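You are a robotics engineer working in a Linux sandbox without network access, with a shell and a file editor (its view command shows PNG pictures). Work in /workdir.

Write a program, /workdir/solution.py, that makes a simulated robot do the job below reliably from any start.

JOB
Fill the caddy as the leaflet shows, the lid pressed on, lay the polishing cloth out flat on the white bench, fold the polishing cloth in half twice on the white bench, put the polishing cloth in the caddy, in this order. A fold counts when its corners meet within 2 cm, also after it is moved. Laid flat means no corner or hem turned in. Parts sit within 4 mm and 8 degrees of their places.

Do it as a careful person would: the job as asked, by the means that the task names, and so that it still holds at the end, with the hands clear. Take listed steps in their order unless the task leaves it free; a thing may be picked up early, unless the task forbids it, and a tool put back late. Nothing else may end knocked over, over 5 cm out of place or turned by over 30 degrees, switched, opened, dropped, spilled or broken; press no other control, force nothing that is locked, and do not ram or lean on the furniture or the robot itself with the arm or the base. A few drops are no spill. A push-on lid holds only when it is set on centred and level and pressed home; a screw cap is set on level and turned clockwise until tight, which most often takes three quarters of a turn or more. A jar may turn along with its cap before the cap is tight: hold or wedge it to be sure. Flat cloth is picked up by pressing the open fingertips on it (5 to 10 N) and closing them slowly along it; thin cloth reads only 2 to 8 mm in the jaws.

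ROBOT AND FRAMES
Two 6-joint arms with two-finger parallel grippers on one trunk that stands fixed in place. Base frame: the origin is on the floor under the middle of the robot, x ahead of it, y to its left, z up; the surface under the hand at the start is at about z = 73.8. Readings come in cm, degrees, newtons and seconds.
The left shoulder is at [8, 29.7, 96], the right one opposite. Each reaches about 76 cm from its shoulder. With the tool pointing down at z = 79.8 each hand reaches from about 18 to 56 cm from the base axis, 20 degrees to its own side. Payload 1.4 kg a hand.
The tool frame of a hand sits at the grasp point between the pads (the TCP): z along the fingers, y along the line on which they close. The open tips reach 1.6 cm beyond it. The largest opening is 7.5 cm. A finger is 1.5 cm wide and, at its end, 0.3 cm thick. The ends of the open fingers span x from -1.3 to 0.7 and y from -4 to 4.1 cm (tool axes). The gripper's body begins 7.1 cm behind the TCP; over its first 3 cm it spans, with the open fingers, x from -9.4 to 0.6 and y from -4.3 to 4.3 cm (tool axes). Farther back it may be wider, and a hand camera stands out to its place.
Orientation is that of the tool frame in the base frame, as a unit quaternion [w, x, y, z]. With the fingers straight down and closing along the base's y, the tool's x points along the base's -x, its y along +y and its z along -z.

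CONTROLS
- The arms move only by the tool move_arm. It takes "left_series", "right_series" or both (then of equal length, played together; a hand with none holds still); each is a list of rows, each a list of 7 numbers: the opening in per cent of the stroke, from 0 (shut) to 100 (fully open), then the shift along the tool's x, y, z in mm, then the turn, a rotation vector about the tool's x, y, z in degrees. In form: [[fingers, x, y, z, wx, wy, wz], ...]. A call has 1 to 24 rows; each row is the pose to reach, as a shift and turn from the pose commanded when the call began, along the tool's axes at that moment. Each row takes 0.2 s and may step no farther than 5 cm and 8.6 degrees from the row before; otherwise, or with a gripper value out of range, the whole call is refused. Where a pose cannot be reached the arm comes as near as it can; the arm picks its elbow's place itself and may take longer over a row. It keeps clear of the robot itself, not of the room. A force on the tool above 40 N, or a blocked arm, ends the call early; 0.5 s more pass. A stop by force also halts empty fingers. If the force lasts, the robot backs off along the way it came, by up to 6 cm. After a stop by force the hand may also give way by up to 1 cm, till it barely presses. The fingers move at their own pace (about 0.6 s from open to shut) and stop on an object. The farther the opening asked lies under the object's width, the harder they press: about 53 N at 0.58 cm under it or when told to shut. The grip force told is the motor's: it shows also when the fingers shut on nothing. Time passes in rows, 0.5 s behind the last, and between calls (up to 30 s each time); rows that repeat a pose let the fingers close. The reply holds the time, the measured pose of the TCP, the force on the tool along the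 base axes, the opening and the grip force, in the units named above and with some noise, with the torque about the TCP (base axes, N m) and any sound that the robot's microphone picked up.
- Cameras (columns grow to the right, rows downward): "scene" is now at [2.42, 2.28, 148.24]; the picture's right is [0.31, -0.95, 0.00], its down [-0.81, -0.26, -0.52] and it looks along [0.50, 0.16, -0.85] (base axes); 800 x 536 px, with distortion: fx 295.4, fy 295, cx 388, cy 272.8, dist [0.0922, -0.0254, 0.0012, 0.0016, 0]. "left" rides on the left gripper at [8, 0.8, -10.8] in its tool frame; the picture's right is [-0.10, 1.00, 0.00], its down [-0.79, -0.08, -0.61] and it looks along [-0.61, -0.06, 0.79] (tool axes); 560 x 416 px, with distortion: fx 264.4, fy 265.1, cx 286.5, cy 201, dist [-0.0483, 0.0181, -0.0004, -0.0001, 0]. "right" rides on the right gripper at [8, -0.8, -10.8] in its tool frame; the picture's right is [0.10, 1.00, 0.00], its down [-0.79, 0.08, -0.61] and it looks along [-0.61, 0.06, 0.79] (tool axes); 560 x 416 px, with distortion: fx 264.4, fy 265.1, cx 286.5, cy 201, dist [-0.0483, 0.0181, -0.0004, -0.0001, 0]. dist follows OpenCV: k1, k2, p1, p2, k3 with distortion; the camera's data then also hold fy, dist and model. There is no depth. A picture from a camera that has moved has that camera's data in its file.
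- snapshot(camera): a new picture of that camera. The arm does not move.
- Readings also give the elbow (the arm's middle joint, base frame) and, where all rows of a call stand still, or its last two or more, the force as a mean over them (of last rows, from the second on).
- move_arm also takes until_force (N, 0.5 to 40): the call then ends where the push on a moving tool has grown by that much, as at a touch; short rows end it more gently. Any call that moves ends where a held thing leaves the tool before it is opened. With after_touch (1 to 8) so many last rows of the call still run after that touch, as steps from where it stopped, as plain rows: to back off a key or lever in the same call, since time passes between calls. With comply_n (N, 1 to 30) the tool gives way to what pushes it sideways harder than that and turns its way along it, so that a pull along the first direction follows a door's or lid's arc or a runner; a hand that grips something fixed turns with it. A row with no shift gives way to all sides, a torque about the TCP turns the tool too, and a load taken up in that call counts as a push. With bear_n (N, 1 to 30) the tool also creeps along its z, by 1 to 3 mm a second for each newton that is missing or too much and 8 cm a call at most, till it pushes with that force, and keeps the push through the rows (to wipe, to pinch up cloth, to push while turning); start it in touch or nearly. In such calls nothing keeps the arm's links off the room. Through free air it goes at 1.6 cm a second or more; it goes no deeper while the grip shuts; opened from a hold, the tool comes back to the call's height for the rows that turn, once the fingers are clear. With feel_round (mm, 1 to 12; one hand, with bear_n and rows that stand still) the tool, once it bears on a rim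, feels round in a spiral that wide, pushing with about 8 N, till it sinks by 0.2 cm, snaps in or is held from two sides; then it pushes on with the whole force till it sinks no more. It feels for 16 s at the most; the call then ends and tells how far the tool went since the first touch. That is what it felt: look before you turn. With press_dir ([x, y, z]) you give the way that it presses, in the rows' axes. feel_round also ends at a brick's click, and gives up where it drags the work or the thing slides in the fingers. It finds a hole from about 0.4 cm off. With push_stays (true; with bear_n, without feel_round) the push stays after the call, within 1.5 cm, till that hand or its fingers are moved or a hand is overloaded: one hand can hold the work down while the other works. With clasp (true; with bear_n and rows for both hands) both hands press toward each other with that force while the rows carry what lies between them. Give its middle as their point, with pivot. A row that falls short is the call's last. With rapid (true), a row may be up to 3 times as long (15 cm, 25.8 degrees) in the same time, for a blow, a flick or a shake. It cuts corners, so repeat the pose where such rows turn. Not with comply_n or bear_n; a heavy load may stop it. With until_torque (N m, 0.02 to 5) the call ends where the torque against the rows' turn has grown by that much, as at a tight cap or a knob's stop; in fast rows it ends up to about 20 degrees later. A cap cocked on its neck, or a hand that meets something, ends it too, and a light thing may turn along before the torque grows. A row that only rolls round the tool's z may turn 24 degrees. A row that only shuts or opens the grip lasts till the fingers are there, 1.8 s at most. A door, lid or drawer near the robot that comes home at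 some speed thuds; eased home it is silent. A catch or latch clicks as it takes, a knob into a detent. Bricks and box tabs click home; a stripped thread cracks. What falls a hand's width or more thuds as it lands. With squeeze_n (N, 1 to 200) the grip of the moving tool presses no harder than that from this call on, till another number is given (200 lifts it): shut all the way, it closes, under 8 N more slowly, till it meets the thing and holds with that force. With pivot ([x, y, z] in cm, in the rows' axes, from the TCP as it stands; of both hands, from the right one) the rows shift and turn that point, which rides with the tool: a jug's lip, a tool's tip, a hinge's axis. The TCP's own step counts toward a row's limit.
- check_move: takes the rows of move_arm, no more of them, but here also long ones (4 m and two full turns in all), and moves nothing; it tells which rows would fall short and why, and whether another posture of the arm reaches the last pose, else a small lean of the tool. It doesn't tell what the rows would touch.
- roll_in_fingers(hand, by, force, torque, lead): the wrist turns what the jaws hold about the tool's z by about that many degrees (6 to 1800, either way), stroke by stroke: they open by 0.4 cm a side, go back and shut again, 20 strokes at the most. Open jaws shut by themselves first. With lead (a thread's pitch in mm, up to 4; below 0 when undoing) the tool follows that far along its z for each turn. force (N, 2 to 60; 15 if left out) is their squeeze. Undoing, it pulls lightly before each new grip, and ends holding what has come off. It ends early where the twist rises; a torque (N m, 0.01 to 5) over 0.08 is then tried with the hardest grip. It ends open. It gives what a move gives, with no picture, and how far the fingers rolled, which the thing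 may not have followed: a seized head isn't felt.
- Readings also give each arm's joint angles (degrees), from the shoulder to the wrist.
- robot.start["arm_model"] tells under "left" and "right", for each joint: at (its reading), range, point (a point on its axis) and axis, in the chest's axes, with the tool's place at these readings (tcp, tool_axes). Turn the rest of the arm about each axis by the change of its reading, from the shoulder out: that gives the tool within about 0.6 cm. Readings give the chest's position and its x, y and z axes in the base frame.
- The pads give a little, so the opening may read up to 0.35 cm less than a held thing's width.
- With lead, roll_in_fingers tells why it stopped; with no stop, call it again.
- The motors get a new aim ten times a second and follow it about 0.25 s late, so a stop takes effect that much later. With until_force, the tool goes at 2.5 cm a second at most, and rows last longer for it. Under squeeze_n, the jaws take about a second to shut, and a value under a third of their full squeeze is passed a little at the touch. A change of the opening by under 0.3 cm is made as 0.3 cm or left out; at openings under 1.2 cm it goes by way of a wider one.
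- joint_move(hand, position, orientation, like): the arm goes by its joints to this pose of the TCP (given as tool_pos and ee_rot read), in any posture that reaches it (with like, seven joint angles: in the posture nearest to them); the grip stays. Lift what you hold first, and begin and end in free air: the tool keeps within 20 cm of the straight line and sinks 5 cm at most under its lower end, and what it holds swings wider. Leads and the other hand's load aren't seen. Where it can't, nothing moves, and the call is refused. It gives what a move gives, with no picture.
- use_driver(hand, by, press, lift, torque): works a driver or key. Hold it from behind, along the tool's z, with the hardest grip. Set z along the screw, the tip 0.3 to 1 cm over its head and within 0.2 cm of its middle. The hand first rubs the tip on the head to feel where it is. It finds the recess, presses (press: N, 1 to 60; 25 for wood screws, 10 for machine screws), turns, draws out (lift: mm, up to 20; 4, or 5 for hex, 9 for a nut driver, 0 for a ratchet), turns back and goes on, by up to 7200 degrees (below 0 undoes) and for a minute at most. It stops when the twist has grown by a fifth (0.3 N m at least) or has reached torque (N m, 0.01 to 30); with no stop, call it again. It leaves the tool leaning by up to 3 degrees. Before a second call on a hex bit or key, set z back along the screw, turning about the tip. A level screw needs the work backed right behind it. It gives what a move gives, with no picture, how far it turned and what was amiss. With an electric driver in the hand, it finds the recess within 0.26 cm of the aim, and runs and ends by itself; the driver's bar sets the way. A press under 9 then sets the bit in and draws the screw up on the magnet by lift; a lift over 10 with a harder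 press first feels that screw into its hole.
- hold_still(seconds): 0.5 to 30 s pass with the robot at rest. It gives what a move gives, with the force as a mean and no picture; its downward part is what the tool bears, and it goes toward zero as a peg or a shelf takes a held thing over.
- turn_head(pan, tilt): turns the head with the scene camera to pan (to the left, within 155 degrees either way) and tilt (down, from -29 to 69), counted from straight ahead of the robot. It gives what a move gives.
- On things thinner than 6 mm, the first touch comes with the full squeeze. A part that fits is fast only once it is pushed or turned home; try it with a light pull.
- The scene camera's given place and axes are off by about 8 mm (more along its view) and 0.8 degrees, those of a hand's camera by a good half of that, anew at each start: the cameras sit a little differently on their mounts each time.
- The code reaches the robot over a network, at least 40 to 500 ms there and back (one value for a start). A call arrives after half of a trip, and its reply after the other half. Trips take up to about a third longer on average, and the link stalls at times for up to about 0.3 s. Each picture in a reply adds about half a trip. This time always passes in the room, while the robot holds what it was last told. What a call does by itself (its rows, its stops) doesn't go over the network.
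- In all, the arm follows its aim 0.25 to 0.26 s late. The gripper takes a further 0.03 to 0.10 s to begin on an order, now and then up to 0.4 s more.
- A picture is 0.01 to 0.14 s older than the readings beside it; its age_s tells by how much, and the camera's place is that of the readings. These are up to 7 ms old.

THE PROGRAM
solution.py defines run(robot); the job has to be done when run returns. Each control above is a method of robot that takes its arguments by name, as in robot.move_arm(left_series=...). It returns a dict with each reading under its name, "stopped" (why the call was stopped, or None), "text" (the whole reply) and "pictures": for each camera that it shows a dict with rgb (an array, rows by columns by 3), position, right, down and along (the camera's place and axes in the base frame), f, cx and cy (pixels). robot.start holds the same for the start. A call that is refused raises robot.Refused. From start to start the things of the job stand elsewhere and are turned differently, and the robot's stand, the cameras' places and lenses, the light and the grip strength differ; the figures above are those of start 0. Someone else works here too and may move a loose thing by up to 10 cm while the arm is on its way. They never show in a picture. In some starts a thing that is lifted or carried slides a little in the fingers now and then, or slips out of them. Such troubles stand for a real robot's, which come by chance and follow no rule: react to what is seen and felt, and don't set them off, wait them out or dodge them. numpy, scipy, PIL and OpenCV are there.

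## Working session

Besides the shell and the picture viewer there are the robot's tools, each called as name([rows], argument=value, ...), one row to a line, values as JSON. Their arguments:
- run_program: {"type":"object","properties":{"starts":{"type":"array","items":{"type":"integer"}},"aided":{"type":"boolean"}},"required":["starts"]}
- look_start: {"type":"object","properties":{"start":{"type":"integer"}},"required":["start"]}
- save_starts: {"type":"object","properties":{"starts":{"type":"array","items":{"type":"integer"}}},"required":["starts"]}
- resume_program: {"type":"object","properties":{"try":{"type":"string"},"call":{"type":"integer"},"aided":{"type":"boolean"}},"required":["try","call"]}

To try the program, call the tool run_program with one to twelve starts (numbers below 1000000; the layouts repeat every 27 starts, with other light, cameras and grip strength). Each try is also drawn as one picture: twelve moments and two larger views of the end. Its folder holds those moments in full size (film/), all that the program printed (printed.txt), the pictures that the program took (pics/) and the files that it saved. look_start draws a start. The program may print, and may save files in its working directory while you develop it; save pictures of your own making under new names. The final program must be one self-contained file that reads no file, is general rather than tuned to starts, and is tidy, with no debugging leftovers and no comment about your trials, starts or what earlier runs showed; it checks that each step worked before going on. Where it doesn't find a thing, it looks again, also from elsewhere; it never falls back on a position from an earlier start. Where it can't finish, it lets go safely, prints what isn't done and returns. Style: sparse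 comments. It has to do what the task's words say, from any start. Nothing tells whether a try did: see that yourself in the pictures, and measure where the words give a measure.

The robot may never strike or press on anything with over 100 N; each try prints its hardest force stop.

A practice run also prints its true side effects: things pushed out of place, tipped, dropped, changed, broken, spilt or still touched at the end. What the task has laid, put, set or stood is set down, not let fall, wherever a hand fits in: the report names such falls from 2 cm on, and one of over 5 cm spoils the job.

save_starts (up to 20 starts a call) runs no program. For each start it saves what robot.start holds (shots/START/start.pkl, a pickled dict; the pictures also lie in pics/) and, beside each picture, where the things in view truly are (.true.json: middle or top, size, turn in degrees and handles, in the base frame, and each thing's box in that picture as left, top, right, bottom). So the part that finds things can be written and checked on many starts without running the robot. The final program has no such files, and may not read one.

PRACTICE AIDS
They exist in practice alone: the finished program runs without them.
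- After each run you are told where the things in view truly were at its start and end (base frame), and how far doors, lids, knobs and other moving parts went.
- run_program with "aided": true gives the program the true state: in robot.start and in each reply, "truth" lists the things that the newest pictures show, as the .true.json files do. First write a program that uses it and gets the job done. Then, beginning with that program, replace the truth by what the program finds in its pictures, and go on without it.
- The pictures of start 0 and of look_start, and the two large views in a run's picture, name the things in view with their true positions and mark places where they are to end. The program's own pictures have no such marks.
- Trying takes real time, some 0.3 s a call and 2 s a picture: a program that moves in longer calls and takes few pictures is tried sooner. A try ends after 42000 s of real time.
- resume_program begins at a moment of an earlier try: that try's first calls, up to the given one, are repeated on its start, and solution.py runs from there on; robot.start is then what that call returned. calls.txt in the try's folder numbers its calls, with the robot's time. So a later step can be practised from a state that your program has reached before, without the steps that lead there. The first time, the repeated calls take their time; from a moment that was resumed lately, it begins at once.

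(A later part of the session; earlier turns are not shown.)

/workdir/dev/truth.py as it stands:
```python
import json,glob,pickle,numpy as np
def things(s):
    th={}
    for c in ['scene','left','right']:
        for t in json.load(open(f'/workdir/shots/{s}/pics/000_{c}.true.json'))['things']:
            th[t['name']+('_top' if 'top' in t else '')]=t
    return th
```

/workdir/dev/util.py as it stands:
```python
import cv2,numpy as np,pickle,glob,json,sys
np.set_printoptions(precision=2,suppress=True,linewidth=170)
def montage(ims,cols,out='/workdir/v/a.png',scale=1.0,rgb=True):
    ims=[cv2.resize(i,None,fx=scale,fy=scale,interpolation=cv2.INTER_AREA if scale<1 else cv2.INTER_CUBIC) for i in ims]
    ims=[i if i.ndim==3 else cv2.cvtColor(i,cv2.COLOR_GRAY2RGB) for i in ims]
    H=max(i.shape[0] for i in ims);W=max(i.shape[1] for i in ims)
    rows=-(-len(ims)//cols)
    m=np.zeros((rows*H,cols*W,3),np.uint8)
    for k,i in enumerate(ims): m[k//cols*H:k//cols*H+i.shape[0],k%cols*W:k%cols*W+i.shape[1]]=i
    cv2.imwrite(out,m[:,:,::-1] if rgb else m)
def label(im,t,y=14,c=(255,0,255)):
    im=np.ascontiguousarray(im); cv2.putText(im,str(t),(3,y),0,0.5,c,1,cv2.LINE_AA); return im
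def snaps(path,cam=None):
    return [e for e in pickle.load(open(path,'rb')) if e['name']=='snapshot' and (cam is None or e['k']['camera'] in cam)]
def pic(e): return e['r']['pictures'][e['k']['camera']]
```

```bash
cd /workdir && cat dev/body.py dev/rig.py
```

```text
# ---------------------------------------------------------------- the robot's body

STROKE = 7.5
FINGER_OUTLINE = np.array([[0.77, 1.96, -4.86], [0.7, 0.67, -1.58], [0.64, 0.13, 1.55], [0.0, 0, 1.37],
                           [-0.65, 0, 1.26], [-2.12, 0, -0.54], [-4.02, 0, -3.57]])
FINGER_BODY = np.array([[x, y, z] for z, far, thick in (
    (1.4, -0.65, 0.3), (0.6, -1.25, 0.4), (-0.3, -2.0, 0.5), (-1.3, -2.6, 0.7), (-2.4, -3.3, 1.05),
    (-3.6, -4.05, 1.5), (-5.2, -5.1, 2.15), (-7.1, -6.2, 2.3))
    for x in np.linspace(0.72, far, 3 if z > -2 else 5) for y in (0, thick)])
FINGER_SLIDE = np.vstack([rectangle([-4.3, 0.3, z], [5.1, 2.2]) for z in (-6.8, -9.5)])
PALM = np.array([[x, y, z] for x in np.linspace(-9.4, 0.7, 6) for y in np.linspace(-4.3, 4.3, 5)
                 for z in (-6.9, -10.2) if z > -8 or abs(y) > 4])
SHELF = Box([23.5, 81, 4])
SHELF_AT = np.array([3.5, 0, 85.6])
BALL = unit([[a, b, c] for a in (-1, 0, 1) for b in (-1, 0, 1) for c in (-1, 0, 1) if a or b or c])


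def both_fingers(points, gap):
    return [(points + [0, gap / 2, 0]) * [1, s, 1] for s in (1, -1)]


def gripper_parts(gap):
    return both_fingers(FINGER_BODY, gap) + both_fingers(FINGER_SLIDE, gap) + [PALM]


def tip_drop(R, gap=0.0):
    """How far the lowest point of the fingers lies below the TCP."""
    return -(np.vstack(both_fingers(FINGER_OUTLINE[2:], gap)) @ R[2, :3]).min()


def limbs(hand, q):
    """Upper arm, elbow, forearm, wrist, motor, camera stalk and camera as (end, end, radius)."""
    T, (shoulder, elbow, fore, wrist) = chain(hand, q)
    bend = elbow + rot_z(q[0]) @ rot_y(q[1] + q[2] - 90) @ [5, 0, 5.5]
    motor, foot, lens = apply(T, [[-4.4, 0, -11], [-2, 0, -12.5], [8.6, 0.8 * SIDE[hand], -11.6]])
    return [(shoulder, elbow, 4.2), (elbow, bend, 5.4), (bend, fore, 4.6), (fore, wrist, 4.8),
            (wrist, motor, 3.4), (foot, lens, 0.8), (lens, lens, 1.6)]


def limb_balls(hand, q):
    a, b, radius = (np.array(v) for v in zip(*limbs(hand, q)))
    t = np.linspace(0, 1, 5)[:, None]
    return (a[:, None] + t * (b - a)[:, None]).reshape(-1, 3), np.repeat(radius, len(t))


class Trouble(Exception):
    """The job can't go on."""


class Slip(Trouble):
    """A step went wrong and may be tried again."""


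class Blocked(Slip):
    """A step can't be done with things lying as they do."""


class Arms:
    """Drives the soft joints. Friction makes each trail its order by a slack, which is learnt on the way."""

    STIFFNESS = np.array([1.3, 1.25, 1.3, 0.37, 0.25, 0.25])

    def __init__(self, robot):
        self.robot = robot
        self.q, self.heard = {}, []
        self.read(robot.start)
        self.order = dict(self.q)
        self.synced = dict.fromkeys(HANDS, False)
        self.way = {hand: np.zeros(6) for hand in HANDS}
        self.lag = {hand: np.c_[np.zeros(6), [0.26, 0.88, 0.56, 0.5, 0.48, 0.38]] for hand in HANDS}
        self.doubt = {hand: np.tile(np.diag([0.1, 0.02]), (6, 1, 1)) for hand in HANDS}
        self.grip = {hand: self.gap(hand) if self.state[hand + "_finger_force"] < 5 else 0.0 for hand in HANDS}

    def read(self, reply):
        if "left_tool_pos" in reply:
            self.state = reply
            for hand in HANDS:
                R = Rotation.from_quat(np.roll(reply[hand + "_ee_rot"], -1)).as_matrix()
                self.q[hand] = ik(hand, pose(R, reply[hand + "_tool_pos"]), False)
        if reply.get("heard"):
            self.heard.append(str(reply["heard"]))
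        return reply

    def gap(self, hand):
        return self.state[hand + "_finger_gap"]

    def sync(self, hand):
        """Makes the commanded pose a known one; for a hand in free air."""
        if not self.synced[hand]:
            q = self.q[hand]
            T = fk(hand, q)
            try:
                reply = self.robot.joint_move(hand=hand, position=T[:3, 3].tolist(),
                                              orientation=np.roll(Rotation.from_matrix(T[:3, :3]).as_quat(), 1).tolist())
            except self.robot.Refused:
                return
            self.read(reply)
            self.order[hand], self.way[hand], self.synced[hand] = q, np.zeros(6), not reply["stopped"]
            self.lag[hand][:, 0] = 0

    def play(self, orders, **options):
        """Plays each hand's (joint orders, opening) rows together. Gives why they ended early, if so."""
        rows = {hand: [(self.order[hand], self.grip[hand])] for hand in orders}
        for k in range(max(map(len, orders.values()))):
            goal = {hand: series[min(k, len(series) - 1)] for hand, series in orders.items()}
            steps = [untwist(inv(fk(hand, rows[hand][-1][0])) @ fk(hand, goal[hand][0])) for hand in orders]
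            count = int(max(max(norm(d[:3]) / 4.5, norm(d[3:]) / 8.0) for d in steps)) + 1
            for hand, (q, grip) in goal.items():
                rows[hand] += [(between, grip) for between in np.linspace(rows[hand][-1][0], q, count + 1)[1:]]
        scale = np.repeat([10, 1], 3)
        for first in range(1, max(map(len, rows.values())), 24):
            series = {}
            for hand in orders:
                back = inv(fk(hand, self.order[hand]))
                part = rows[hand][first:first + 24]
                series[hand + "_series"] = [
                    np.r_[np.clip(100 * grip / STROKE, 0, 100), untwist(back @ fk(hand, q)) * scale].tolist()
                    for q, grip in part]
                self.order[hand], self.grip[hand] = part[-1]
            reply = self.read(self.robot.move_arm(**series, **options))
            why = reply["stopped"] or next((f"short: {v}" for k, v in reply.items() if "out of reach" in k), None)
            if why:
                for hand in orders:
                    self.order[hand], self.way[hand], self.synced[hand] = self.q[hand], np.zeros(6), False
                return why
        return None

    def follow(self, paths, free=True, **options):
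        """Makes the joints themselves follow the rows; learns from where they end up if the hand is free."""
        orders, moved, start = {}, {}, dict(self.q)
        for hand, path in paths.items():
            at, (sag, slack) = self.q[hand], self.lag[hand].T
            orders[hand], moved[hand] = [], np.zeros(6, bool)
            for q, grip in path:
                going = np.abs(q - at) > 0.04
                self.way[hand] = np.where(going, np.sign(q - at), self.way[hand])
                at = np.where(going, q, at)
                moved[hand] |= going
                orders[hand].append((at + sag + self.way[hand] * slack * np.where(moved[hand], 1, 0.7), grip))
        why = self.play(orders, **options)
        for hand, path in paths.items() if free and not why else []:
            miss, P = path[-1][0] - self.q[hand], self.doubt[hand]
            drift = 0.012 + min(0.003 * norm(self.q[hand] - start[hand]), 0.08) if self.synced[hand] else 1.0
            P += np.array([0.3, 1, 1, 1, 0.4, 0.4])[:, None, None] * np.diag([drift, 0.0003])
            H = np.c_[np.ones(6), self.way[hand]] * moved[hand][:, None]
            spread = (P @ H[..., None])[..., 0]
            gain = spread / ((spread * H).sum(1, keepdims=True) + 0.04)
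            self.lag[hand] += gain * miss[:, None]
            P -= gain[..., None] * spread[:, None]
        dbg("follow", self, paths, why)
        return why

    def pushing(self, hand, q, force):
        """The orders with which the tool, held at q, pushes with this force."""
        torque = np.degrees(jacobian(hand, q)[:3].T) @ force / 100
        sag, slack = self.lag[hand].T
        return q + sag + torque / self.STIFFNESS + slack * np.clip(torque / self.STIFFNESS, -1, 1) * 0.6


# ---------------------------------------------------------------- looking and moving

class Rig(Arms):
    """The arms and cameras in the room; poses here are true ones, as far as the pictures tell."""

    def __init__(self, robot):
        super().__init__(robot)
        views = {hand: View(robot.snapshot(camera=hand)["pictures"][hand]) for hand in HANDS}
        self.world = World({hand: inv(fk(hand, self.q[hand])) @ views[hand].told for hand in HANDS})
        self.world.q = self.q
        self.white = {}
        self.heap = np.zeros((0, 3))
        self.fingers_seen = {}
        for hand, view in views.items():
            view.hand, view.q = hand, self.q[hand]
            self.fingers_seen[hand] = self.gap(hand) > 7 and self.world.observe_fingers(view, self.gap(hand)) > 0.7

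    @property
    def bench(self):
        return self.world.place("bench")

    def tool(self, hand):
        return self.world.tool(hand, self.q[hand])

    def solve(self, hand, T, strict=True):
        q = ik(hand, T, strict)
        if q is None:
            return None
        q = q - self.world.joint_error(hand, q)
        if strict and ((q < JOINT_MIN) | (q > JOINT_MAX)).any():
            return None
        return np.clip(q, JOINT_MIN, JOINT_MAX)

    def look(self, hand=None):
        camera = hand or "scene"
        view = View(self.robot.snapshot(camera=camera)["pictures"][camera])
        view.hand = hand
        if hand:
            view.q = self.q[hand]
            self.world.arm_moved(hand, view.q)
            if not self.fingers_seen[hand] and self.gap(hand) > 4 and not self.world.riders(hand):
                self.fingers_seen[hand] = self.world.observe_fingers(view, self.gap(hand)) > 0.7
        view.T = self.world.camera(view)
        back = inv(view.T)
        hidden = view.hull(apply(back, SHELF.corners + SHELF_AT), 3) & (hand is None)
        for other in HANDS:
            for points in gripper_parts(self.gap(other)):
                hidden |= view.hull(apply(back @ self.tool(other), points), 4)
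            q = self.q[other] + self.world.joint_error(other, self.q[other])
            for a, b, radius in limbs(other, q) if other != hand else []:
                hidden |= view.hull(apply(back, np.vstack([a + BALL * (radius + 0.7), b + BALL * (radius + 0.7)])), 3)
        view.clear = ~hidden
        if "bench" in self.world.slot:
            self.balance(view)
        dbg("look", self, view)
        return view

    def balance(self, view):
        white, weight = bench_white(view, self.bench, ~self.cover(view, "bench"))
        total, sum_ = self.white.get(view.hand, (1e-3, 1e-3 * np.percentile(view.smooth, 70, axis=(0, 1))))
        self.white[view.hand] = total, sum_ = total + weight, sum_ + weight * white
        view.white = sum_ / total

    def cover(self, view, name):
        """The pixels in which other things stand before this one."""
        def far(thing):
            return norm(self.world.place(thing)[:2, 3] - view.T[:2, 3])

        mask = np.zeros_like(view.clear)
        for other, on in self.world.on.items():
            if other in (name, "leaflet", self.world.on.get(name)) or self.world.on.get(name) in HANDS:
                continue
            if name in ("bench", "caddy") or on in HANDS or far(other) < far(name) - 1:
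                mask |= view.hull(apply(inv(view.T) @ self.world.place(other), SHAPES[other].corners), 2)
        return mask

    def observe(self, view, name, need=0.5, commit=True):
        clear = view.clear
        edge_maps(view)
        view.clear = clear & ~self.cover(view, name)
        support = self.world.observe(view, name, need, commit)
        dbg("observe", self, view, name, support)
        view.clear = clear
        return support

    def in_sight(self, view, name):
        px = view.project(apply(self.world.place(name), np.vstack([P for _, P, _ in SHAPES[name].skin()])))
        return (view.shows(px) * (sample(np.float32(self.cover(view, name)), px) < 0.5)).mean()

    def distance(self, points, skip=(), low=0.0):
        """From points to the walls and to whatever stands on the bench."""
        local = apply(inv(self.bench), points)
        room = np.minimum(BENCH_HALF[0] - local[..., 0], BENCH_HALF[1] - local[..., 1]) - 1.5
        beside = local[..., 1] + BENCH_HALF[1]
        room = np.minimum(room, np.maximum(beside + 1, local[..., 2] - 4))
        room = np.minimum(room, np.maximum(beside + 12, local[..., 2] - 19))
        for name in self.world.on:
            if name in skip or self.world.on[name] in HANDS:
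                continue
            local = apply(inv(self.world.place(name)), points)
            if name == "leaflet":
                top = LEAFLET_FACE[2]
                before = local @ unit([-top[2], 0, top[0]])
                room = np.minimum(room, np.max([before, np.abs(local[..., 1]) - top[1], local[..., 2] - top[2]], 0) - 1)
            else:
                if name == "caddy":
                    in_tray = TRAY_HALF - np.abs(local - TRAY_MIDDLE)[..., :2].max(-1)
                    local[..., 2] += low + np.clip(in_tray, 0, CADDY_TOP - CADDY_FLOOR)
                near = (local[..., 2] ** 2 < 400) & (norm(local[..., :2]) < SHAPES[name].radius + 8)
                room[near] = np.minimum(room[near], SHAPES[name].distance(local[near]))
        if len(self.heap) and "cloth" not in skip:
            room = np.minimum(room, spatial.cKDTree(self.heap).query(points, distance_upper_bound=11)[0] - 2.5)
        return np.minimum(room, 8)

    def room(self, hand, qs, gap, load=None, skip=(), partner=None):
        """The least free space round the arm and its load, for each set of joint readings."""
        qs = [q + self.world.joint_error(hand, q) for q in qs]
        local = np.vstack(gripper_parts(gap))
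        grounded = local[:, 2] > -2
        if load is not None:
            local, grounded = np.vstack([local, load]), np.r_[grounded, np.ones(len(load), bool)]
        balls = [limb_balls(hand, q) for q in qs]
        points = np.array([np.vstack([b, apply(fk(hand, q), local)]) for q, (b, _) in zip(qs, balls)])
        radii = np.r_[balls[0][1], np.zeros(len(local))]
        low = 1.3 * np.r_[0 * balls[0][1], grounded]
        room = (np.minimum(self.distance(points, skip, low), points[..., 2] - self.world.level + low) - radii).min(1)
        outer, size = points[:, 15:], radii[15:]
        own = np.minimum(SHELF.distance(outer - SHELF_AT), norm(outer - arm_root(hand) + UP * 2) - 6) - size - 1.5
        room = np.minimum(room, own.min(1))
        room = np.minimum(room, (norm(points[..., :2] - [-2, 0]) - radii).min(1) - 6)
        other = OTHER[hand]
        if other not in skip:
            for k, q in enumerate([self.q[other]] * len(qs) if partner is None else partner):
                centres, sizes = limb_balls(other, q)
                jaws = apply(fk(other, q), np.vstack(gripper_parts(self.gap(other)))[::3])
                between = spatial.distance.cdist(points[k], np.vstack([centres, jaws])) - np.r_[sizes, np.ones(len(jaws))]
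                room[k] = min(room[k], (between.min(1) - radii).min() - 3.5)
        return room

    def load(self, hand):
        for name in self.world.riders(hand):
            return apply(inv(self.tool(hand)) @ self.world.place(name), SHAPES[name].corners)
        return None

    def line(self, hand, goal, step=2.0, start=None, ease=True):
        """Joint readings along a straight way."""
        start = self.tool(hand) if start is None else start
        d = untwist(inv(start) @ goal)
        length = max(norm(d[:3]) / step, norm(d[3:]) / (2.2 * step), 0.01)
        t = np.linspace(0, 1, int(np.ceil(length)) + 1)[1:]
        if ease:
            t = np.r_[t[:-1], 1 - 0.25 * t[0], 1]
        return [self.solve(hand, blend(start, goal, k), False) for k in t]

    def go(self, hand, qs, grip=None, **options):
        grip = self.grip[hand] if grip is None else grip
        return self.follow({hand: [(q, grip) for q in qs]}, **options)

    def glide(self, hand, goal, step=1.5, grip=None, **options):
        return self.go(hand, self.line(hand, goal, step), grip, **options)

    def jaws(self, hand, grip, rows=2, **options):
        return self.play({hand: [(self.order[hand], grip)] * rows}, **options)

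    def detours(self, hand, ends):
        """Ways by the joints between two sets of readings, from the lowest to the most roundabout."""
        def through(*stops):
            return np.vstack([np.linspace(a, b, int(np.abs(b - a).max() / 2) + 2) for a, b in zip(stops, stops[1:])])

        for out in (0, 9):
            for height, draw_in in ((0, 0), (8, 0), (12, 0), (16, 0), (20, 0), (25, 0), (25, 0.3), (34, 0.3)):
                sides = []
                for q in ends:
                    T = self.world.tool(hand, q)
                    up = shifted(T, UP * max(0, self.world.level + height - T[2, 3]) + [out * (T[0, 3] < 32), 0, 0])
                    sides.append([q] + self.line(hand, up, 1.5, T, False))
                middle = through(sides[0][-1], sides[1][-1])
                middle += np.outer(np.sin(np.linspace(0, np.pi, len(middle))), [0, -110, 60, 0, 0, 0]) * draw_in
                yield np.vstack([sides[0], middle, sides[1][::-1]])
        dice = np.random.default_rng(0)
        for _ in range(80 * (not self.world.riders(hand))):
            yield through(ends[0], *(0.8 * a + 0.2 * b + dice.normal(0, 18, 6) for a, b in (ends, ends[::-1])), ends[1])

    def route(self, hand, goal, gap, load=None, skip=()):
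        """The first way to the goal that has room to spare, else the one with most room."""
        ends = [self.q[hand], goal]
        tight = self.room(hand, ends, gap, load, skip)
        best = (-np.inf, None)
        for way in self.detours(hand, ends):
            way = np.clip(way, JOINT_MIN, JOINT_MAX)
            tips = np.array([fk(hand, q)[:3, 3] for q in way])
            allowed = np.min([tight[k] + 0.15 * norm(tips - tips[-k]) - 0.3 for k in (0, 1)], 0)
            spare = (self.room(hand, way, gap, load, skip) - np.minimum(allowed, 1.8)).min()
            if spare > best[0]:
                best = (spare, way)
            if spare > 0:
                break
        dbg("route", self, hand, len(best[1]), best[0], tight)
        if best[0] < -1.6:
            raise Blocked(f"the {hand} arm has no free way")
        return thinned(hand, best[1])

    def travel(self, hand, goal, grip=None, load=None, skip=()):
        """Takes a hand to a pose, or to joint readings, round whatever is in its way."""
        goal = goal if goal.ndim == 1 else self.solve(hand, goal, False)
        load = self.load(hand) if load is None else load
        for _ in range(4):
            why = self.go(hand, self.route(hand, goal, max(self.gap(hand), grip or 0), load, skip), grip)
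            if not why and not self.synced[hand] and self.room(hand, [self.q[hand]], self.gap(hand), load)[0] > 1.5:
                self.sync(hand)
            if not why or not why.startswith("short"):
                return why
            # Held off by the robot's own body: lifting the wrist frees the camera.
            self.go(hand, [np.clip(self.q[hand] - [0, 0, 0, 24, 0, 0], JOINT_MIN - 2, JOINT_MAX)])
        return why

    def hides(self, hand, q, watch):
        """The share of the watched points that the arm hides from the head."""
        eye = np.array([2.0, 0.0, 148.0])
        centres, radii = limb_balls(hand, q)
        centres = np.vstack([centres, apply(fk(hand, q), [[-3, 0, -6], [0, 0, -1]])]) - eye
        aside = norm(np.cross(unit(watch - eye)[:, None], centres)) - np.r_[radii, 7, 5]
        return (aside.min(1) < 2.5).mean()

    def park(self, hands=HANDS, watch=None):
        """Draws arms back to where they hide least of the bench, or of the watched points."""
        if watch is None:
            watch = plane_grid(self.bench @ pose(p=[-13, 0, 0]), (20, 45), 5).reshape(-1, 3)
        for hand in hands:
            qs = [np.array([heading(self.bench[:3, 0]) + SIDE[hand] * turn, *bend, 0, 0])
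                  for turn in (-25, -10, 5, 25, 50) for bend in ((-48, 100, 80), (-45, 130, 50), (15, 85, 55))]
            qs = [q for q in qs if abs(q[0]) < JOINT_MAX[0]]
            room = self.room(hand, qs, STROKE, skip=[OTHER[hand]])
            cost = [20 * self.hides(hand, q, watch) + max(0, 5 - free) + 0.004 * np.abs(q - self.q[hand]).max()
                    + 0.5 * (q[1] > 0) for q, free in zip(qs, room)]
            for k in np.argsort(cost)[:3]:
                with contextlib.suppress(Blocked):
                    if np.abs(qs[k] - self.q[hand]).max() < 5 or not self.travel(hand, qs[k]):
                        break


def thinned(hand, way):
    """As few of the joint readings as make rows of a good length, with a soft end."""
    kept, last = [], fk(hand, way[0])
    for q, following in zip(way[1:], way[2:]):
        d = untwist(inv(last) @ fk(hand, following))
        if norm(d[:3]) > 3.8 or norm(d[3:]) > 7.5:
            kept.append(q)
            last = fk(hand, q)
    before = kept[-1] if kept else way[0]
    return kept + [0.25 * before + 0.75 * way[-1], way[-1]]
```

```bash
cd /workdir && cat dev/e4.py dev/cdbg.py dev/debug.py dev/lg dev/sh.py dev/zo.py dev/build.py dev/opt.py dev/c1.py; ls runs | tail -20
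```

```text
def _fmt(v): return '[' + ' '.join('%.1f' % x for x in v) + ']'
def dbg_mates(rig, mates):
    _D.mates = mates
def dbg_stretch(rig, *a):
    say('  stretch', *a); rig.look('left'); P = _corners(rig); _D.upper = list(np.argsort(-P[:, 2])[:2]); _D.hang = np.sort(P[:, 2] - rig.world.level)
def peek(rig, corner, tag):
    hand = min(HANDS, key=lambda h: abs(norm((corner.point - arm_root(h)) * LEVEL) - 38))
    if rig.peer(hand, rig.grounded(corner.at(2, 2)), 21):
        v = rig.look(hand); _D.replies[-1][2]['peek'] = (tag, corner.point, corner.along, corner.inward, _corners(rig))
    rig.park([hand])
def trial(rig, corner, grip, tag, full, tilt=None):
    best = (np.inf,)
    for hand in HANDS:
        start = rig.hem_stance(corner, grip)
        way = [start, moved(start, corner.inward * 7 + UP * 8)]
        way += rig.onto(corner, grip, start[3], (((15, 17, 0), (24, 17, 0), (16, 12, 0)) if full else ((15, 12, 0),)) + ARC[1:])
        cost, ways = rig.choose({hand: way}, 16, flip=0.5)
        best = min(best, (cost, ways, hand), key=lambda p: p[0])
    if np.isinf(best[0]): return say('TRIAL', tag, 'no way')
    _, ways, hand = best; way = ways[hand]; A = np.array([corner.along, corner.inward, UP])
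    P0 = _corners(rig); near = [k for k in range(4) if full or norm(P0[k] - corner.point) < 8]; near.sort(key=lambda k: P0[k, 2])
    _D.pinches = []
    rig.take_hem(hand, way[0], corner, grip)
    rig.carry({hand: way[1:3]}, 1.5, free=True); rig.look(hand); P1 = _corners(rig); t = rig.tips(hand); g = rig.gap(hand); _D.replies[-1][2]['held'] = tag
    rig.carry({hand: way[3:]}, 1.2, free=True)
    rig.slip_off(ways, grip); rig.look(hand); P2 = _corners(rig)
    say('TRIAL', tag, hand[0], 't%d b%d' % (way[0, 4], way[-1, 5]), _D.pinches, g, 'dz', _fmt(P1[near, 2] - t[2]), 'moved', *[_fmt((A @ (P2[k] - P0[k]))[:2]) for k in near], 'all %.1f>%.1f' % tuple(spatial.distance.pdist(P[near]).max() for P in (P0, P2)))
def dbg_pinch(rig, hand, gap, s): say('  pinch', hand, gap, s); _D.pinches = getattr(_D, 'pinches', []) + [gap]
def run(robot):
    global SINGLE
    rig = Folder(robot); rig.find_room()
    for hand in HANDS: rig.calibrate(hand)
    for name in PARTS: rig.fit(name)
    dice = np.random.default_rng(int(1000 * rig.world.level)); S = SINGLE
    V1 = [S, S._replace(aside=3.0), S._replace(release=3.2, low=1.7), S._replace(aside=3.0, release=3.2, low=1.7), S._replace(aside=3.0, bite=3.6, opening=5.0, short=1.9, release=3.2, low=1.7)]
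    V2 = [DOUBLE._replace(opening=o, bite=o - 1, bank=b, short=s) for o, b, s in ((5.6, 5, 2.0), (7.2, 4, 3.0), (7.2, 11, 2.8), (5.6, 13, 1.8))]
    V4 = [FOURFOLD._replace(opening=o, bite=o - 1, bank=b, short=s) for o, b, s in ((7.2, 7, 3.0), (7.2, 13, 2.8), (5.8, 7, 1.8), (5.8, 7, 1.8))]
    q1, q2, q4 = list(dice.permutation(5)), list(dice.permutation(4)), list(dice.permutation(4))
    sides, lays, areas = rig.sides, 0, []
    for n in range(22):
        o = rig.see_cloth(); dbg('cloth', rig, o, sides); rig.site = rig.find_site(); P = _corners(rig)
        while sides and o.flaw(sides) > 2.2: sides.pop()
        try:
            if not sides and o.flaw(sides) > 1.2:
                lays += 1; rig.spread(o, lambda: dice.normal(0, 0.05 * min(lays, 10)))
            elif not sides or (q1 and len(sides) == 1):
                k = q1.pop() if q1 else 3; SINGLE = V1[k]; _D.pinches = []
                hems = [o.hem(sides[0])] if sides else o.hems()
                sides[:] = [rig.first_fold(o, hems)]
                rig.park(); rig.look(); P = _corners(rig); out = []
                for h, m in _D.mates.items():
                    u = min(_D.upper, key=lambda k: norm(P[k] - m.point)); l = min(set(range(4)) - set(_D.upper), key=lambda k: norm(P[k] - m.point))
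                    out += [h[0], _fmt(np.array([m.along, m.inward, UP]) @ (P[u] - P[l]))]
                say('FOLD1 v%d' % k, _D.pinches, 'hang', _fmt(_D.hang), *out, 'spans %.1f %.1f' % (norm(np.subtract(*P[_D.upper])), norm(np.subtract(*np.delete(P, _D.upper, 0)))))
                for m in _D.mates.values(): peek(rig, m, 'f1')
            elif len(sides) == 1:
                if q2:
                    k = q2.pop(); ends = sorted([e.turned() for e in o.hem(sides[0])], key=lambda e: e.point[1])
                    trial(rig, ends[len(q2) % 2], V2[k], 'D%d' % k, False)
                else:
                    _D.pinches = []; sides.append(rig.second_fold(o, sides[0]))
                    rig.park(); rig.look(); P = _corners(rig); m = list(_D.mates.values())[0]
                    say('FOLD2', _D.pinches, *[_fmt(np.array([m.along, m.inward, UP]) @ (p - P[np.argmin(P[:, 2])])) for p in P[np.argsort(P[:, 2])][1:]])
                    peek(rig, m, 'f2')
            elif q4:
                k = q4.pop(); c = max(o.hem(sides[1] * (-1 if k == 3 else 1)), key=lambda e: e.point @ sides[0])
                trial(rig, c, V4[k], 'Q%d' % k, True)
                peek(rig, max(o.hem(sides[1]), key=lambda e: e.point @ sides[0]), 'f2')
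            else: break
        except Slip as slip:
            dbg('slip', rig, slip); rig.put_down()
    _D.notes = [x for x in _D.notes if len(x) < 5]


def _DL(rig, p):
    a = apply(inv(rig.bench), p); return np.round(np.stack([a[..., 0] + BENCH_HALF[0], BENCH_HALF[1] - a[..., 1], a[..., 2]], -1), 1)
def _corners(rig):
    c = _D.truth.get('polishing cloth')
    if not c or 'own_corners' not in c: return None
    return np.array(c['own_corners']) + apply(rig.world.place('caddy'), UP * 1.5) - _D.truth['caddy']['centre']
def _meet(P):
    if P is None: return ''
    D = spatial.distance.cdist(P, P)
    return 'MEET %s all %.1f' % (np.round(min([D[0, 1], D[2, 3]], [D[0, 3], D[1, 2]], key=max), 1), D.max())
def dbg_flaw(o, *m): o.measures = m
def dbg_cloth(rig, o, sides):
    v = _D.view; S = 6
    d, l = np.meshgrid(np.arange(47, -3, -1 / S), np.arange(-1, 64, 1 / S), indexing='ij')
    im = sample(v.rgb, v.project(apply(rig.bench, np.stack([d - BENCH_HALF[0], BENCH_HALF[1] - l, 0 * d], -1))))
    def px(p): a = _DL(rig, v.at_height(v.project(p), rig.world.level)); return np.array([int((a[1] + 1) * S), int((47 - a[0]) * S)])
    for t in o.vertices(): cv2.putText(im, '%.0f' % (100 * t.square), tuple(px(t.point - t.inward * 2) + [-8, 4]), 0, 0.45, (255, 0, 0), 1)
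    P = _corners(rig); f = o.flaw(sides)
    for k, p in enumerate(P if P is not None else []):
        cv2.circle(im, tuple(px(p)), 2, (0, 0, 255), -1); cv2.putText(im, str(k), tuple(px(p) + [3, -3]), 0, 0.4, (0, 0, 255), 1)
    dbg('image', rig, 'top', im)
    say('CLOTH', len(sides), 'area %.2f' % (o.area / CLOTH_SIDE ** 2), 'flaw', float(f), *[np.round(m, 1) for m in o.measures if f < 3], *(('open', _D.truth['polishing cloth']['lies_open'], np.round(P[:, 2] - rig.world.level, 1) if f < 3 else '', _meet(P) if sides else '') if P is not None else ()))
    if f < 1.5 or not getattr(_D, 'once', 0): _D.once = 1; dbg('stage', rig, 's%d' % _D.calls); _D.notes.pop()
    _D.notes.append('%s%.0f' % ('aFG'[len(sides)], 100 * o.area / CLOTH_SIDE ** 2))
    _D.n = getattr(_D, 'n', 0) + 1
    if _D.n > globals().get('MAXN', 99) or (globals().get('STRICT') and sides and f > 1): raise KeyError('enough')
def dbg_close(rig, v, o): o.view = v
def dbg_corner(rig, o, c, f):
    im = sample(o.view.rgb, o.view.project(plane_grid(o.plane, o.half, o.CELL)))
    def px(p): return tuple(np.round((apply(inv(o.plane), p)[:2] + o.half) / o.CELL).astype(int)[::-1].tolist())
    cv2.circle(im, px(c.point), 2, (255, 0, 0), -1)
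    for leg in (f.along, f.inward) if f else []: cv2.line(im, px(f.point), px(f.point + 6 * leg), (0, 0, 255), 1)
    P = _corners(rig); b = ''; A = np.array([c.along, c.inward, UP])
    if P is not None and f:
        low = P[P[:, 2] < rig.world.level + 2.5]; b = (f.point - low[np.argmin(norm((low - f.point) * LEVEL))]) if len(low) else np.zeros(3)
        _D.bias = {**getattr(_D, 'bias', {}), o.view.hand: b * LEVEL * (norm(b * LEVEL) < 2)}; b = np.round(A @ b, 1)
    say('  corner', f and np.round(A @ (f.point - c.point), 1)[:2], 'seen-true', b)
    cv2.imwrite('k%03d.jpg' % _D.calls, im[::-1, ::-1, ::-1])
def dbg_hold(rig, value, cost, hold): say('  hold', float(value), float(cost), *['%s %s %.2f' % (h[0], _DL(rig, t.point)[:2], t.square) for h, t in hold.items()])
def _ways(rig, ways): return ['%s %s>%s roll %.0f>%.0f tilt %d bank %d lean %s' % (h[0], *[_DL(rig, s[:3])[:2].round().astype(int) for s in w[[0, -1]]], *[s[3] - heading(s[:3] - arm_root(h)) for s in w[[0, -1]]], w[0, 4], w[-1, 5], rig.reach(h, w[-1])[1]) for h, w in (ways or {}).items()]
def dbg_lay(rig, cost, ways): say('  lay', float(cost), *_ways(rig, ways))
def dbg_peek(rig, hands): pass
def dbg_mates(rig, mates): _D.mates = mates
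def dbg_down(rig, mates):
    _D.mates = mates = mates or _D.mates
    for h, m in mates.items() if globals().get('DOWN') else []:
        v = rig.look(h); cv2.imwrite('p%03d.jpg' % _D.calls, v.rgb[:, :, ::-1]); P = _corners(rig); t = rig.tips(h); A = np.array([m.along, m.inward, UP])
        if P is None: continue
        near = [k for k in range(4) if norm((P[k] - t) * LEVEL) < 11 and P[k, 2] > t[2] - 14]
        say('  DOWN', h[0], 'z %.1f' % (t[2] - rig.world.level), rig.gap(h), *['%d%s' % (k, np.round(A @ (P[k] + getattr(_D, 'bias', {}).get(h, 0) - rig.grounded(t)), 1)) for k in near], _meet(P) if len(near) > 1 else '')
def dbg_end(rig):
    rig.look(); say('END', _meet(_corners(rig))); _D.notes.append(_meet(_corners(rig)))


import time as _time, pickle as _pickle, os as _os, traceback as _tb
np.set_printoptions(precision=2, suppress=True, linewidth=200)
_N = {'tin':'beeswax tin','lid':'tin lid','brush':'round wax brush','flask':'small oil flask','cork':'cork block','stand':'brush stand','caddy':'caddy','cloth':'polishing cloth'}
class _D:
    log = None; calls = 0; truth = {}; clock = 0; replies = []; last = {}; notes = []
class Spy:
    def __init__(self, robot):
        self.r = robot; self.start = robot.start; self.Refused = robot.Refused; self.note(robot.start, 'start', {})
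    def note(self, r, name, k):
        t = r.get('truth')
        for x in ((t['things'] if isinstance(t, dict) else t) if t else []):
            _D.truth[x['name'] + ('_top' if 'top' in x else '')] = x
        _D.clock = r.get('clock', _D.clock); _D.last = r
        slim = {a: b for a, b in r.items() if a not in ('pictures', 'text')}
        slim['pictures'] = {c: {a: b for a, b in p.items() if a != 'rgb'} for c, p in r.get('pictures', {}).items()}
        _D.replies.append((name, k, slim))
        odd = {a: b for a, b in slim.items() if b and not a.startswith(('left_', 'right_', 'chest', 'head', 'clock', 'truth', 'pictures', 'arm_model')) and 'joints allow' not in a and 'stops so far' not in a}
        if odd and _D.calls > getattr(_D, 'quiet', 0): _D.quiet = _D.calls + 6 * ('stopped' not in odd); say('  !', str(odd).replace(' hand out of reach, approached as far as the arm can', '')[:110])
    def __getattr__(self, name):
        def f(**k):
            r = getattr(self.r, name)(**k); _D.calls += 1; self.note(r, name, k); return r
        return f
def say(*a):
    if _D.log is None: _D.log = open('log.txt', 'w')
    print('%d %.0fs' % (_D.calls, _D.clock), *[('%.2f' % x if isinstance(x, float) else x) for x in a], file=_D.log, flush=True)
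def _err(rig, name):
    t = _D.truth.get(_N.get(name))
    if t is None or name not in rig.world.on: return ''
    return 'err %s' % (apply(rig.world.place(name), UP * SHAPES[name].height / 2) - t['centre'])
def dbg(kind, rig, *a):
    if kind == 'follow':
        paths, why = a
        say('    follow', *['%s n%d %s' % (h[0], len(p), rig.q[h] - p[-1][0]) for h, p in paths.items()], why or '')
    elif kind == 'look':
        a[0].n = _D.calls; _D.view = a[0]
        _D.replies[-1][2]['view'] = dict(T=a[0].T, white=getattr(a[0], 'white', None), q=dict(rig.q), bench=rig.bench if 'bench' in rig.world.slot else None, tools={h: rig.tool(h) for h in HANDS}, gaps={h: rig.gap(h) for h in HANDS}, clear=np.packbits(a[0].clear), things={n: rig.world.place(n) for n in rig.world.on})
    elif kind == 'observe':
        view, name, support = a
        say('   obs', view.hand, name, float(support), _err(rig, name))
        if support < 0.62:
            im = view.rgb.copy(); im[~view.clear] //= 2
            for p in np.round(edge_pixels(view, SHAPES[name], inv(view.T) @ rig.world.place(name))[1]).astype(int): im[p[1]:p[1] + 2, p[0]:p[0] + 2] = (255, 0, 255)
            cv2.imwrite('o%03d_%s.jpg' % (view.n, name), im[:, :, ::-1])
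    elif kind == 'track': say('  track', a[0].hand, a[1], float(a[2]), a[3] is not None and a[3][:3, 3], a[3] is not None and a[3][2, 2] < .9 and 'LYING')
    elif kind == 'route': say('   route', a[0], a[1], float(a[2]), a[3])
    elif kind == 'plan':
        b = a[1]; say('PLAN', a[0], float(b[0]), *((b[1], b[2].tilt, b[2].azimuth, b[3], b[4] is not None and b[4][:3, 3]) if len(b) > 2 else a[2:]))
    elif kind == 'at': say('  at', a[1], (rig.tool(a[0]) - a[2])[:3, 3], rig.state[a[0] + '_wrist_force'])
    elif kind == 'align': say('  align', *a)
    elif kind == 'say': say('  ', a[1], rig.tool(a[0])[:3, 3], rig.gap(a[0]), rig.state[a[0] + '_wrist_force'])
    elif kind == 'slip': say('SLIP', a[0]); _D.notes.append('%d:%s' % (_D.calls, a[0]))
    elif kind == 'stage':
        say('STAGE', *a); _D.notes.append('%s@%d' % (a[0], _D.calls))
        _pickle.dump({k: v.__dict__ if k == 'world' else v for k, v in rig.__dict__.items() if k not in ('robot', 'state')}, open('state_%s.pkl' % a[0], 'wb'))
    elif kind == 'image': cv2.imwrite('c%03d_%s.jpg' % (_D.calls, a[0]), a[1][:, :, ::-1])
    elif 'dbg_' + kind in globals(): globals()['dbg_' + kind](rig, *a)
    else: say(kind, *a)
_run = run
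def run(robot):
    t = _time.time()
    try:
        _run(Spy(robot))
    except Exception:
        say(_tb.format_exc()); print(_tb.format_exc().splitlines()[-1])
    print(' '.join(_D.notes)[-400:], 'real %.0fs' % (_time.time() - t))
    _pickle.dump(_D.replies, open('replies.pkl', 'wb'))
#!/bin/bash
# lg run start from to [exclude]
d=$(ls -d /workdir/runs/$(printf %03d $1)_start$2* | head -1)
awk -v a=$3 -v b=$4 '$1+0>=a&&$1+0<=b' $d/log.txt | grep -v "${5:-zzzz}" | cut -c1-${6:-130} | tr -s ' '
from lib import *
# sh.py cols scale run:start:call,call ...
ims=[]
for a in sys.argv[3:]:
    n,s,c=a.split(':');d=run_dir(n,s)
    for k in c.split(','):
        if '-' in k and k[0].isdigit():
            lo,hi=map(int,k.split('-'));ks=[x for x in looks(d) if lo<=x<=hi]
        elif k.isdigit(): ks=[int(k)]
        else:
            ims+=[label(cv2.imread(f)[:,:,::-1],os.path.basename(f)[:-4]) for f in sorted(glob.glob(f'{d}/{k}*.jpg'))];continue
        for x in ks:
            im=get_view(d,x).rgb
            if im.shape[1]==800: im=im[20:436,120:680]
            ims.append(label(im,f'{s}:{x}'))
montage(ims,int(sys.argv[1]),scale=float(sys.argv[2]))
from lib import *
# zo.py cols scale half run:start:calls  (zoom round the fingertips)
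ims=[];H=int(sys.argv[3])
for a in sys.argv[4:]:
    n,s,c=a.split(':');d=run_dir(n,s)
    ks=[int(os.path.basename(f)[1:4]) for f in sorted(glob.glob(d+'/p[0-9]*.jpg'))] if c=='p' else map(int,c.split(','))
    for k in ks:
        im=get_view(d,k).rgb[max(0,165-H):165+H,292-H:292+H];ims.append(label(cv2.resize(im,None,fx=float(sys.argv[2]),fy=float(sys.argv[2]),interpolation=cv2.INTER_CUBIC),f'{s}:{k}'))
montage(ims,int(sys.argv[1]),scale=1)
import sys,re,os
mods=['kin','view','shapes','body','world','find','rig','parts']+[m for m in ('outline','hands','cloth') if os.path.exists(f'/workdir/dev/{m}.py')]
final=sys.argv[1]=='final'
src=''.join(open(f'/workdir/dev/{m}.py').read() for m in mods+(['job'] if final else sys.argv[1:]+['cdbg','debug']))
if final: src=re.sub(r'(?m)^ *dbg\(.*\n','',src)
compile(src,'solution.py','exec')
open('/workdir/solution.py','w').write(src);print(src.count('\n'),'lines')

MAXN = 14; DOWN = 1


def run(robot):
    rig = restore(Folder, robot)
    if not hasattr(rig, 'sides'):
        o = rig.see_cloth(); P = _corners(rig)
        rig.sides = [-a.inward for a, b in o.hems() if np.abs((P - a.point) @ a.inward).max() < 2.5]
        rig.sides.sort(key=lambda s: s @ rig.bench[:3, 0])
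    rig.pack_cloth()
    rig.park(); rig.look(); say('END', _meet(_corners(rig)))
MAXN = 4; DOWN = 1
STRICT = 1
039_start7
040_start7
041_start7
042_start7
043_start7
044_start0
044_start10
044_start11
044_start4
044_start8
044_start9
045_start7
046_start0
046_start10
046_start11
046_start14
046_start15
046_start3
046_start4
046_start8
```

```bash
cd /workdir && cat dev/lib.py dev/t12.py; python dev/sh.py 6 0.6 46:4:c 46:0:c; for s in 0 3 4 8 10 11 14 15; do echo "== $s"; grep -h "CLOTH\|SLIP" runs/046_start$s/log.txt | awk '{printf "%s:%s%s ", $1, $4, $6}' | cut -c1-400; echo; done
```

```text
import sys,time,os; sys.path.insert(0,'/workdir/dev')
from util import *
from truth import things
MODS=[m for m in ('kin','view','shapes','body','world','find','rig','parts','outline','hands','cloth','job') if os.path.exists(f'/workdir/dev/{m}.py')]
def dbg(*a,**k): pass
for m in MODS: exec(compile(open(f'/workdir/dev/{m}.py').read(),f'/workdir/dev/{m}.py','exec'))
NAMES={'tin':'beeswax tin','lid':'tin lid','brush':'round wax brush','flask':'small oil flask','cork':'cork block','stand':'brush stand','caddy':'caddy'}
def joints(st,h):
    a=st[h+'_joint angles'];s=SIDE[h]
    return np.array([-s*a[0],a[1],a[3],a[4],s*(a[5]-90),-s*a[6]])
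def mask_robot(v,st):
    B=inv(v.T);m=v.hull(apply(B,SHELF.corners+SHELF_AT),3)
    for h in HANDS:
        q=joints(st,h)
        for a,b,r in limbs(h,q): m|=v.hull(apply(B,np.vstack([a+BALL*(r+.7),b+BALL*(r+.7)])),3)
        for P in gripper_parts(7.5): m|=v.hull(apply(B@fk(h,q),P),5)
    v.clear=~m
def draw(v,shape,T,im,c=(255,0,255)):
    _,px,_=edge_pixels(v,shape,T)
    for p in np.round(px).astype(int): im[p[1],p[0]]=c
def run_dir(n,s): return glob.glob(f'/workdir/runs/{int(n):03d}_start{s}*')[0]
_R={}
def replies(d):
    if d not in _R: _R[d]=pickle.load(open(d+'/replies.pkl','rb'))
    return _R[d]
def looks(d): return [k for k,r in enumerate(replies(d)) if r[0]=='snapshot']
def get_view(d,n):
    name,k,r=replies(d)[n];cam=k['camera'];p=dict(r['pictures'][cam])
    F=[f for f in sorted(glob.glob(d+'/pics/*.png'),key=lambda f:int(os.path.basename(f).split('_')[0])) if not os.path.basename(f).startswith('000')]
    L=looks(d);p['rgb']=cv2.imread(F[L.index(n)-len(L)])[:,:,::-1].copy()
    v=View(p);v.hand=None if cam=='scene' else cam;i=v.info=r.get('view');v.n=n
    if i:
        v.T=i['T'];v.white=i['white'];v.clear=np.unpackbits(i['clear'])[:v.height*v.width].reshape(v.height,v.width)>0
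    t=r.get('truth');v.truth={x['name']+('_top' if 'top' in x else ''):x for x in ((t['things'] if isinstance(t,dict) else t) if t else [])}
    return v
from lib import *
def revive(n,s,call=None,stage=None):
    d=run_dir(n,s);R=replies(d)
    F=sorted(glob.glob(d+'/state_*.pkl'),key=os.path.getmtime)
    st=pickle.load(open(F[-1] if stage is None else f'{d}/state_{stage}.pkl','rb'))
    rep=[r for _,_,r in R[:None if call is None else call+1] if 'left_tool_pos' in r][-1]
    class Rb: start=rep
    rig=Folder.__new__(Folder);Arms.__init__(rig,Rb);q=dict(rig.q)
    w=World.__new__(World);w.__dict__.update(st.pop('world'));rig.__dict__.update(st);rig.world=w;rig.q=w.q=q
    return rig
if __name__=='__main__':
    r=revive(40,7)
    print(r.q)
    for skip in ([],['cloth'],['right'],['cloth','right']):
        print(skip,r.room('left',[r.q['left']],1.4,skip=skip))
    def dbg(*a): print(a[0],a[2:])
    import lib;lib.dbg=dbg
    r.travel=lambda h,g:(print(h,g),[ (print(sk),r.route(h,g,1.4,skip=sk)) for sk in (['right'],)])
    zone = r.bench @ pose(p=[-12, 0, 0.1])
    r.park(watch=plane_grid(zone @ pose(p=[0, 16, 0]), (22, 30), 4).reshape(-1, 3))
== 0
160:00.24 189:00.44 219:00.77 251:00.92 305:00.54 337:00.52 379:00.92 410:00.77 445:00.33 474:00.66 508:00.84 543:00.81 573:00.88 605:00.98 646:10.51 697:10.46 726:00.95 767:00.99 807:10.46 847:10.42 877:00.53 906:00.94 

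== 3
48:thewasn't 165:00.20 175:thewasn't 182:00.19 202:00.45 237:00.70 266:00.81 315:00.89 348:00.96 392:10.45 443:10.36 476:00.38 509:00.39 539:00.39 573:00.85 613:00.89 642:00.91 

== 4
190:thedidn't 221:00.29 255:00.43 285:00.73 334:00.91 384:00.89 425:00.98 458:thewasn't 460:00.98 508:10.50 560:10.57 562:thewasn't 564:00.57 598:00.42 634:00.69 667:00.44 695:00.54 727:00.79 756:00.92 785:00.93 814:00.93 844:00.93 873:00.93 903:00.93 933:00.93 

== 8
148:00.24 157:thehand 160:00.24 201:00.72 232:00.97 274:10.49 316:10.36 352:thewasn't 354:00.39 408:00.41 439:00.77 470:00.96 520:10.49 561:10.47 603:10.48 621:10.50 657:10.48 675:10.48 707:00.65 738:00.97 780:10.50 797:10.46 821:20.26 842:20.26 

== 10
155:00.23 197:00.60 228:00.99 268:10.47 309:10.46 362:10.46 392:00.82 424:00.93 454:00.97 495:10.51 536:10.51 564:10.48 582:10.47 612:00.98 653:10.51 670:10.44 688:10.39 720:00.48 749:00.98 789:10.51 813:20.27 834:20.27 

== 11
201:00.22 246:00.51 289:00.98 331:10.45 373:10.42 404:00.56 433:00.58 466:00.97 507:10.43 537:00.57 568:00.98 608:10.50 650:10.48 667:10.47 684:10.44 701:10.49 718:10.49 751:20.26 783:20.28 804:20.28 825:20.34 845:thewasn't 852:00.34 

== 14
122:thefor 141:thefor 182:thefor 227:thefor 340:thedidn't 426:00.20 460:00.35 488:thewasn't 491:00.39 544:00.90 585:00.95 625:10.39 656:00.42 687:00.74 697:thewasn't 704:00.72 720:thehand 729:00.70 760:00.79 825:00.79 856:00.97 906:10.48 935:thewasn't 937:10.48 979:10.41 1010:00.50 1040:00.52 1081:00.39 1114:00.99 1154:10.50 1173:10.47 

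== 15
163:00.22 165:thewasn't 167:00.22 195:00.40 213:00.44 244:00.64 289:00.94 329:00.98 381:10.45 422:00.54 450:00.52 481:00.55 510:00.91 540:00.91 568:00.92 596:00.94 626:00.97 654:00.93 685:00.94 717:00.97 758:10.51 800:10.47 842:10.48 
```

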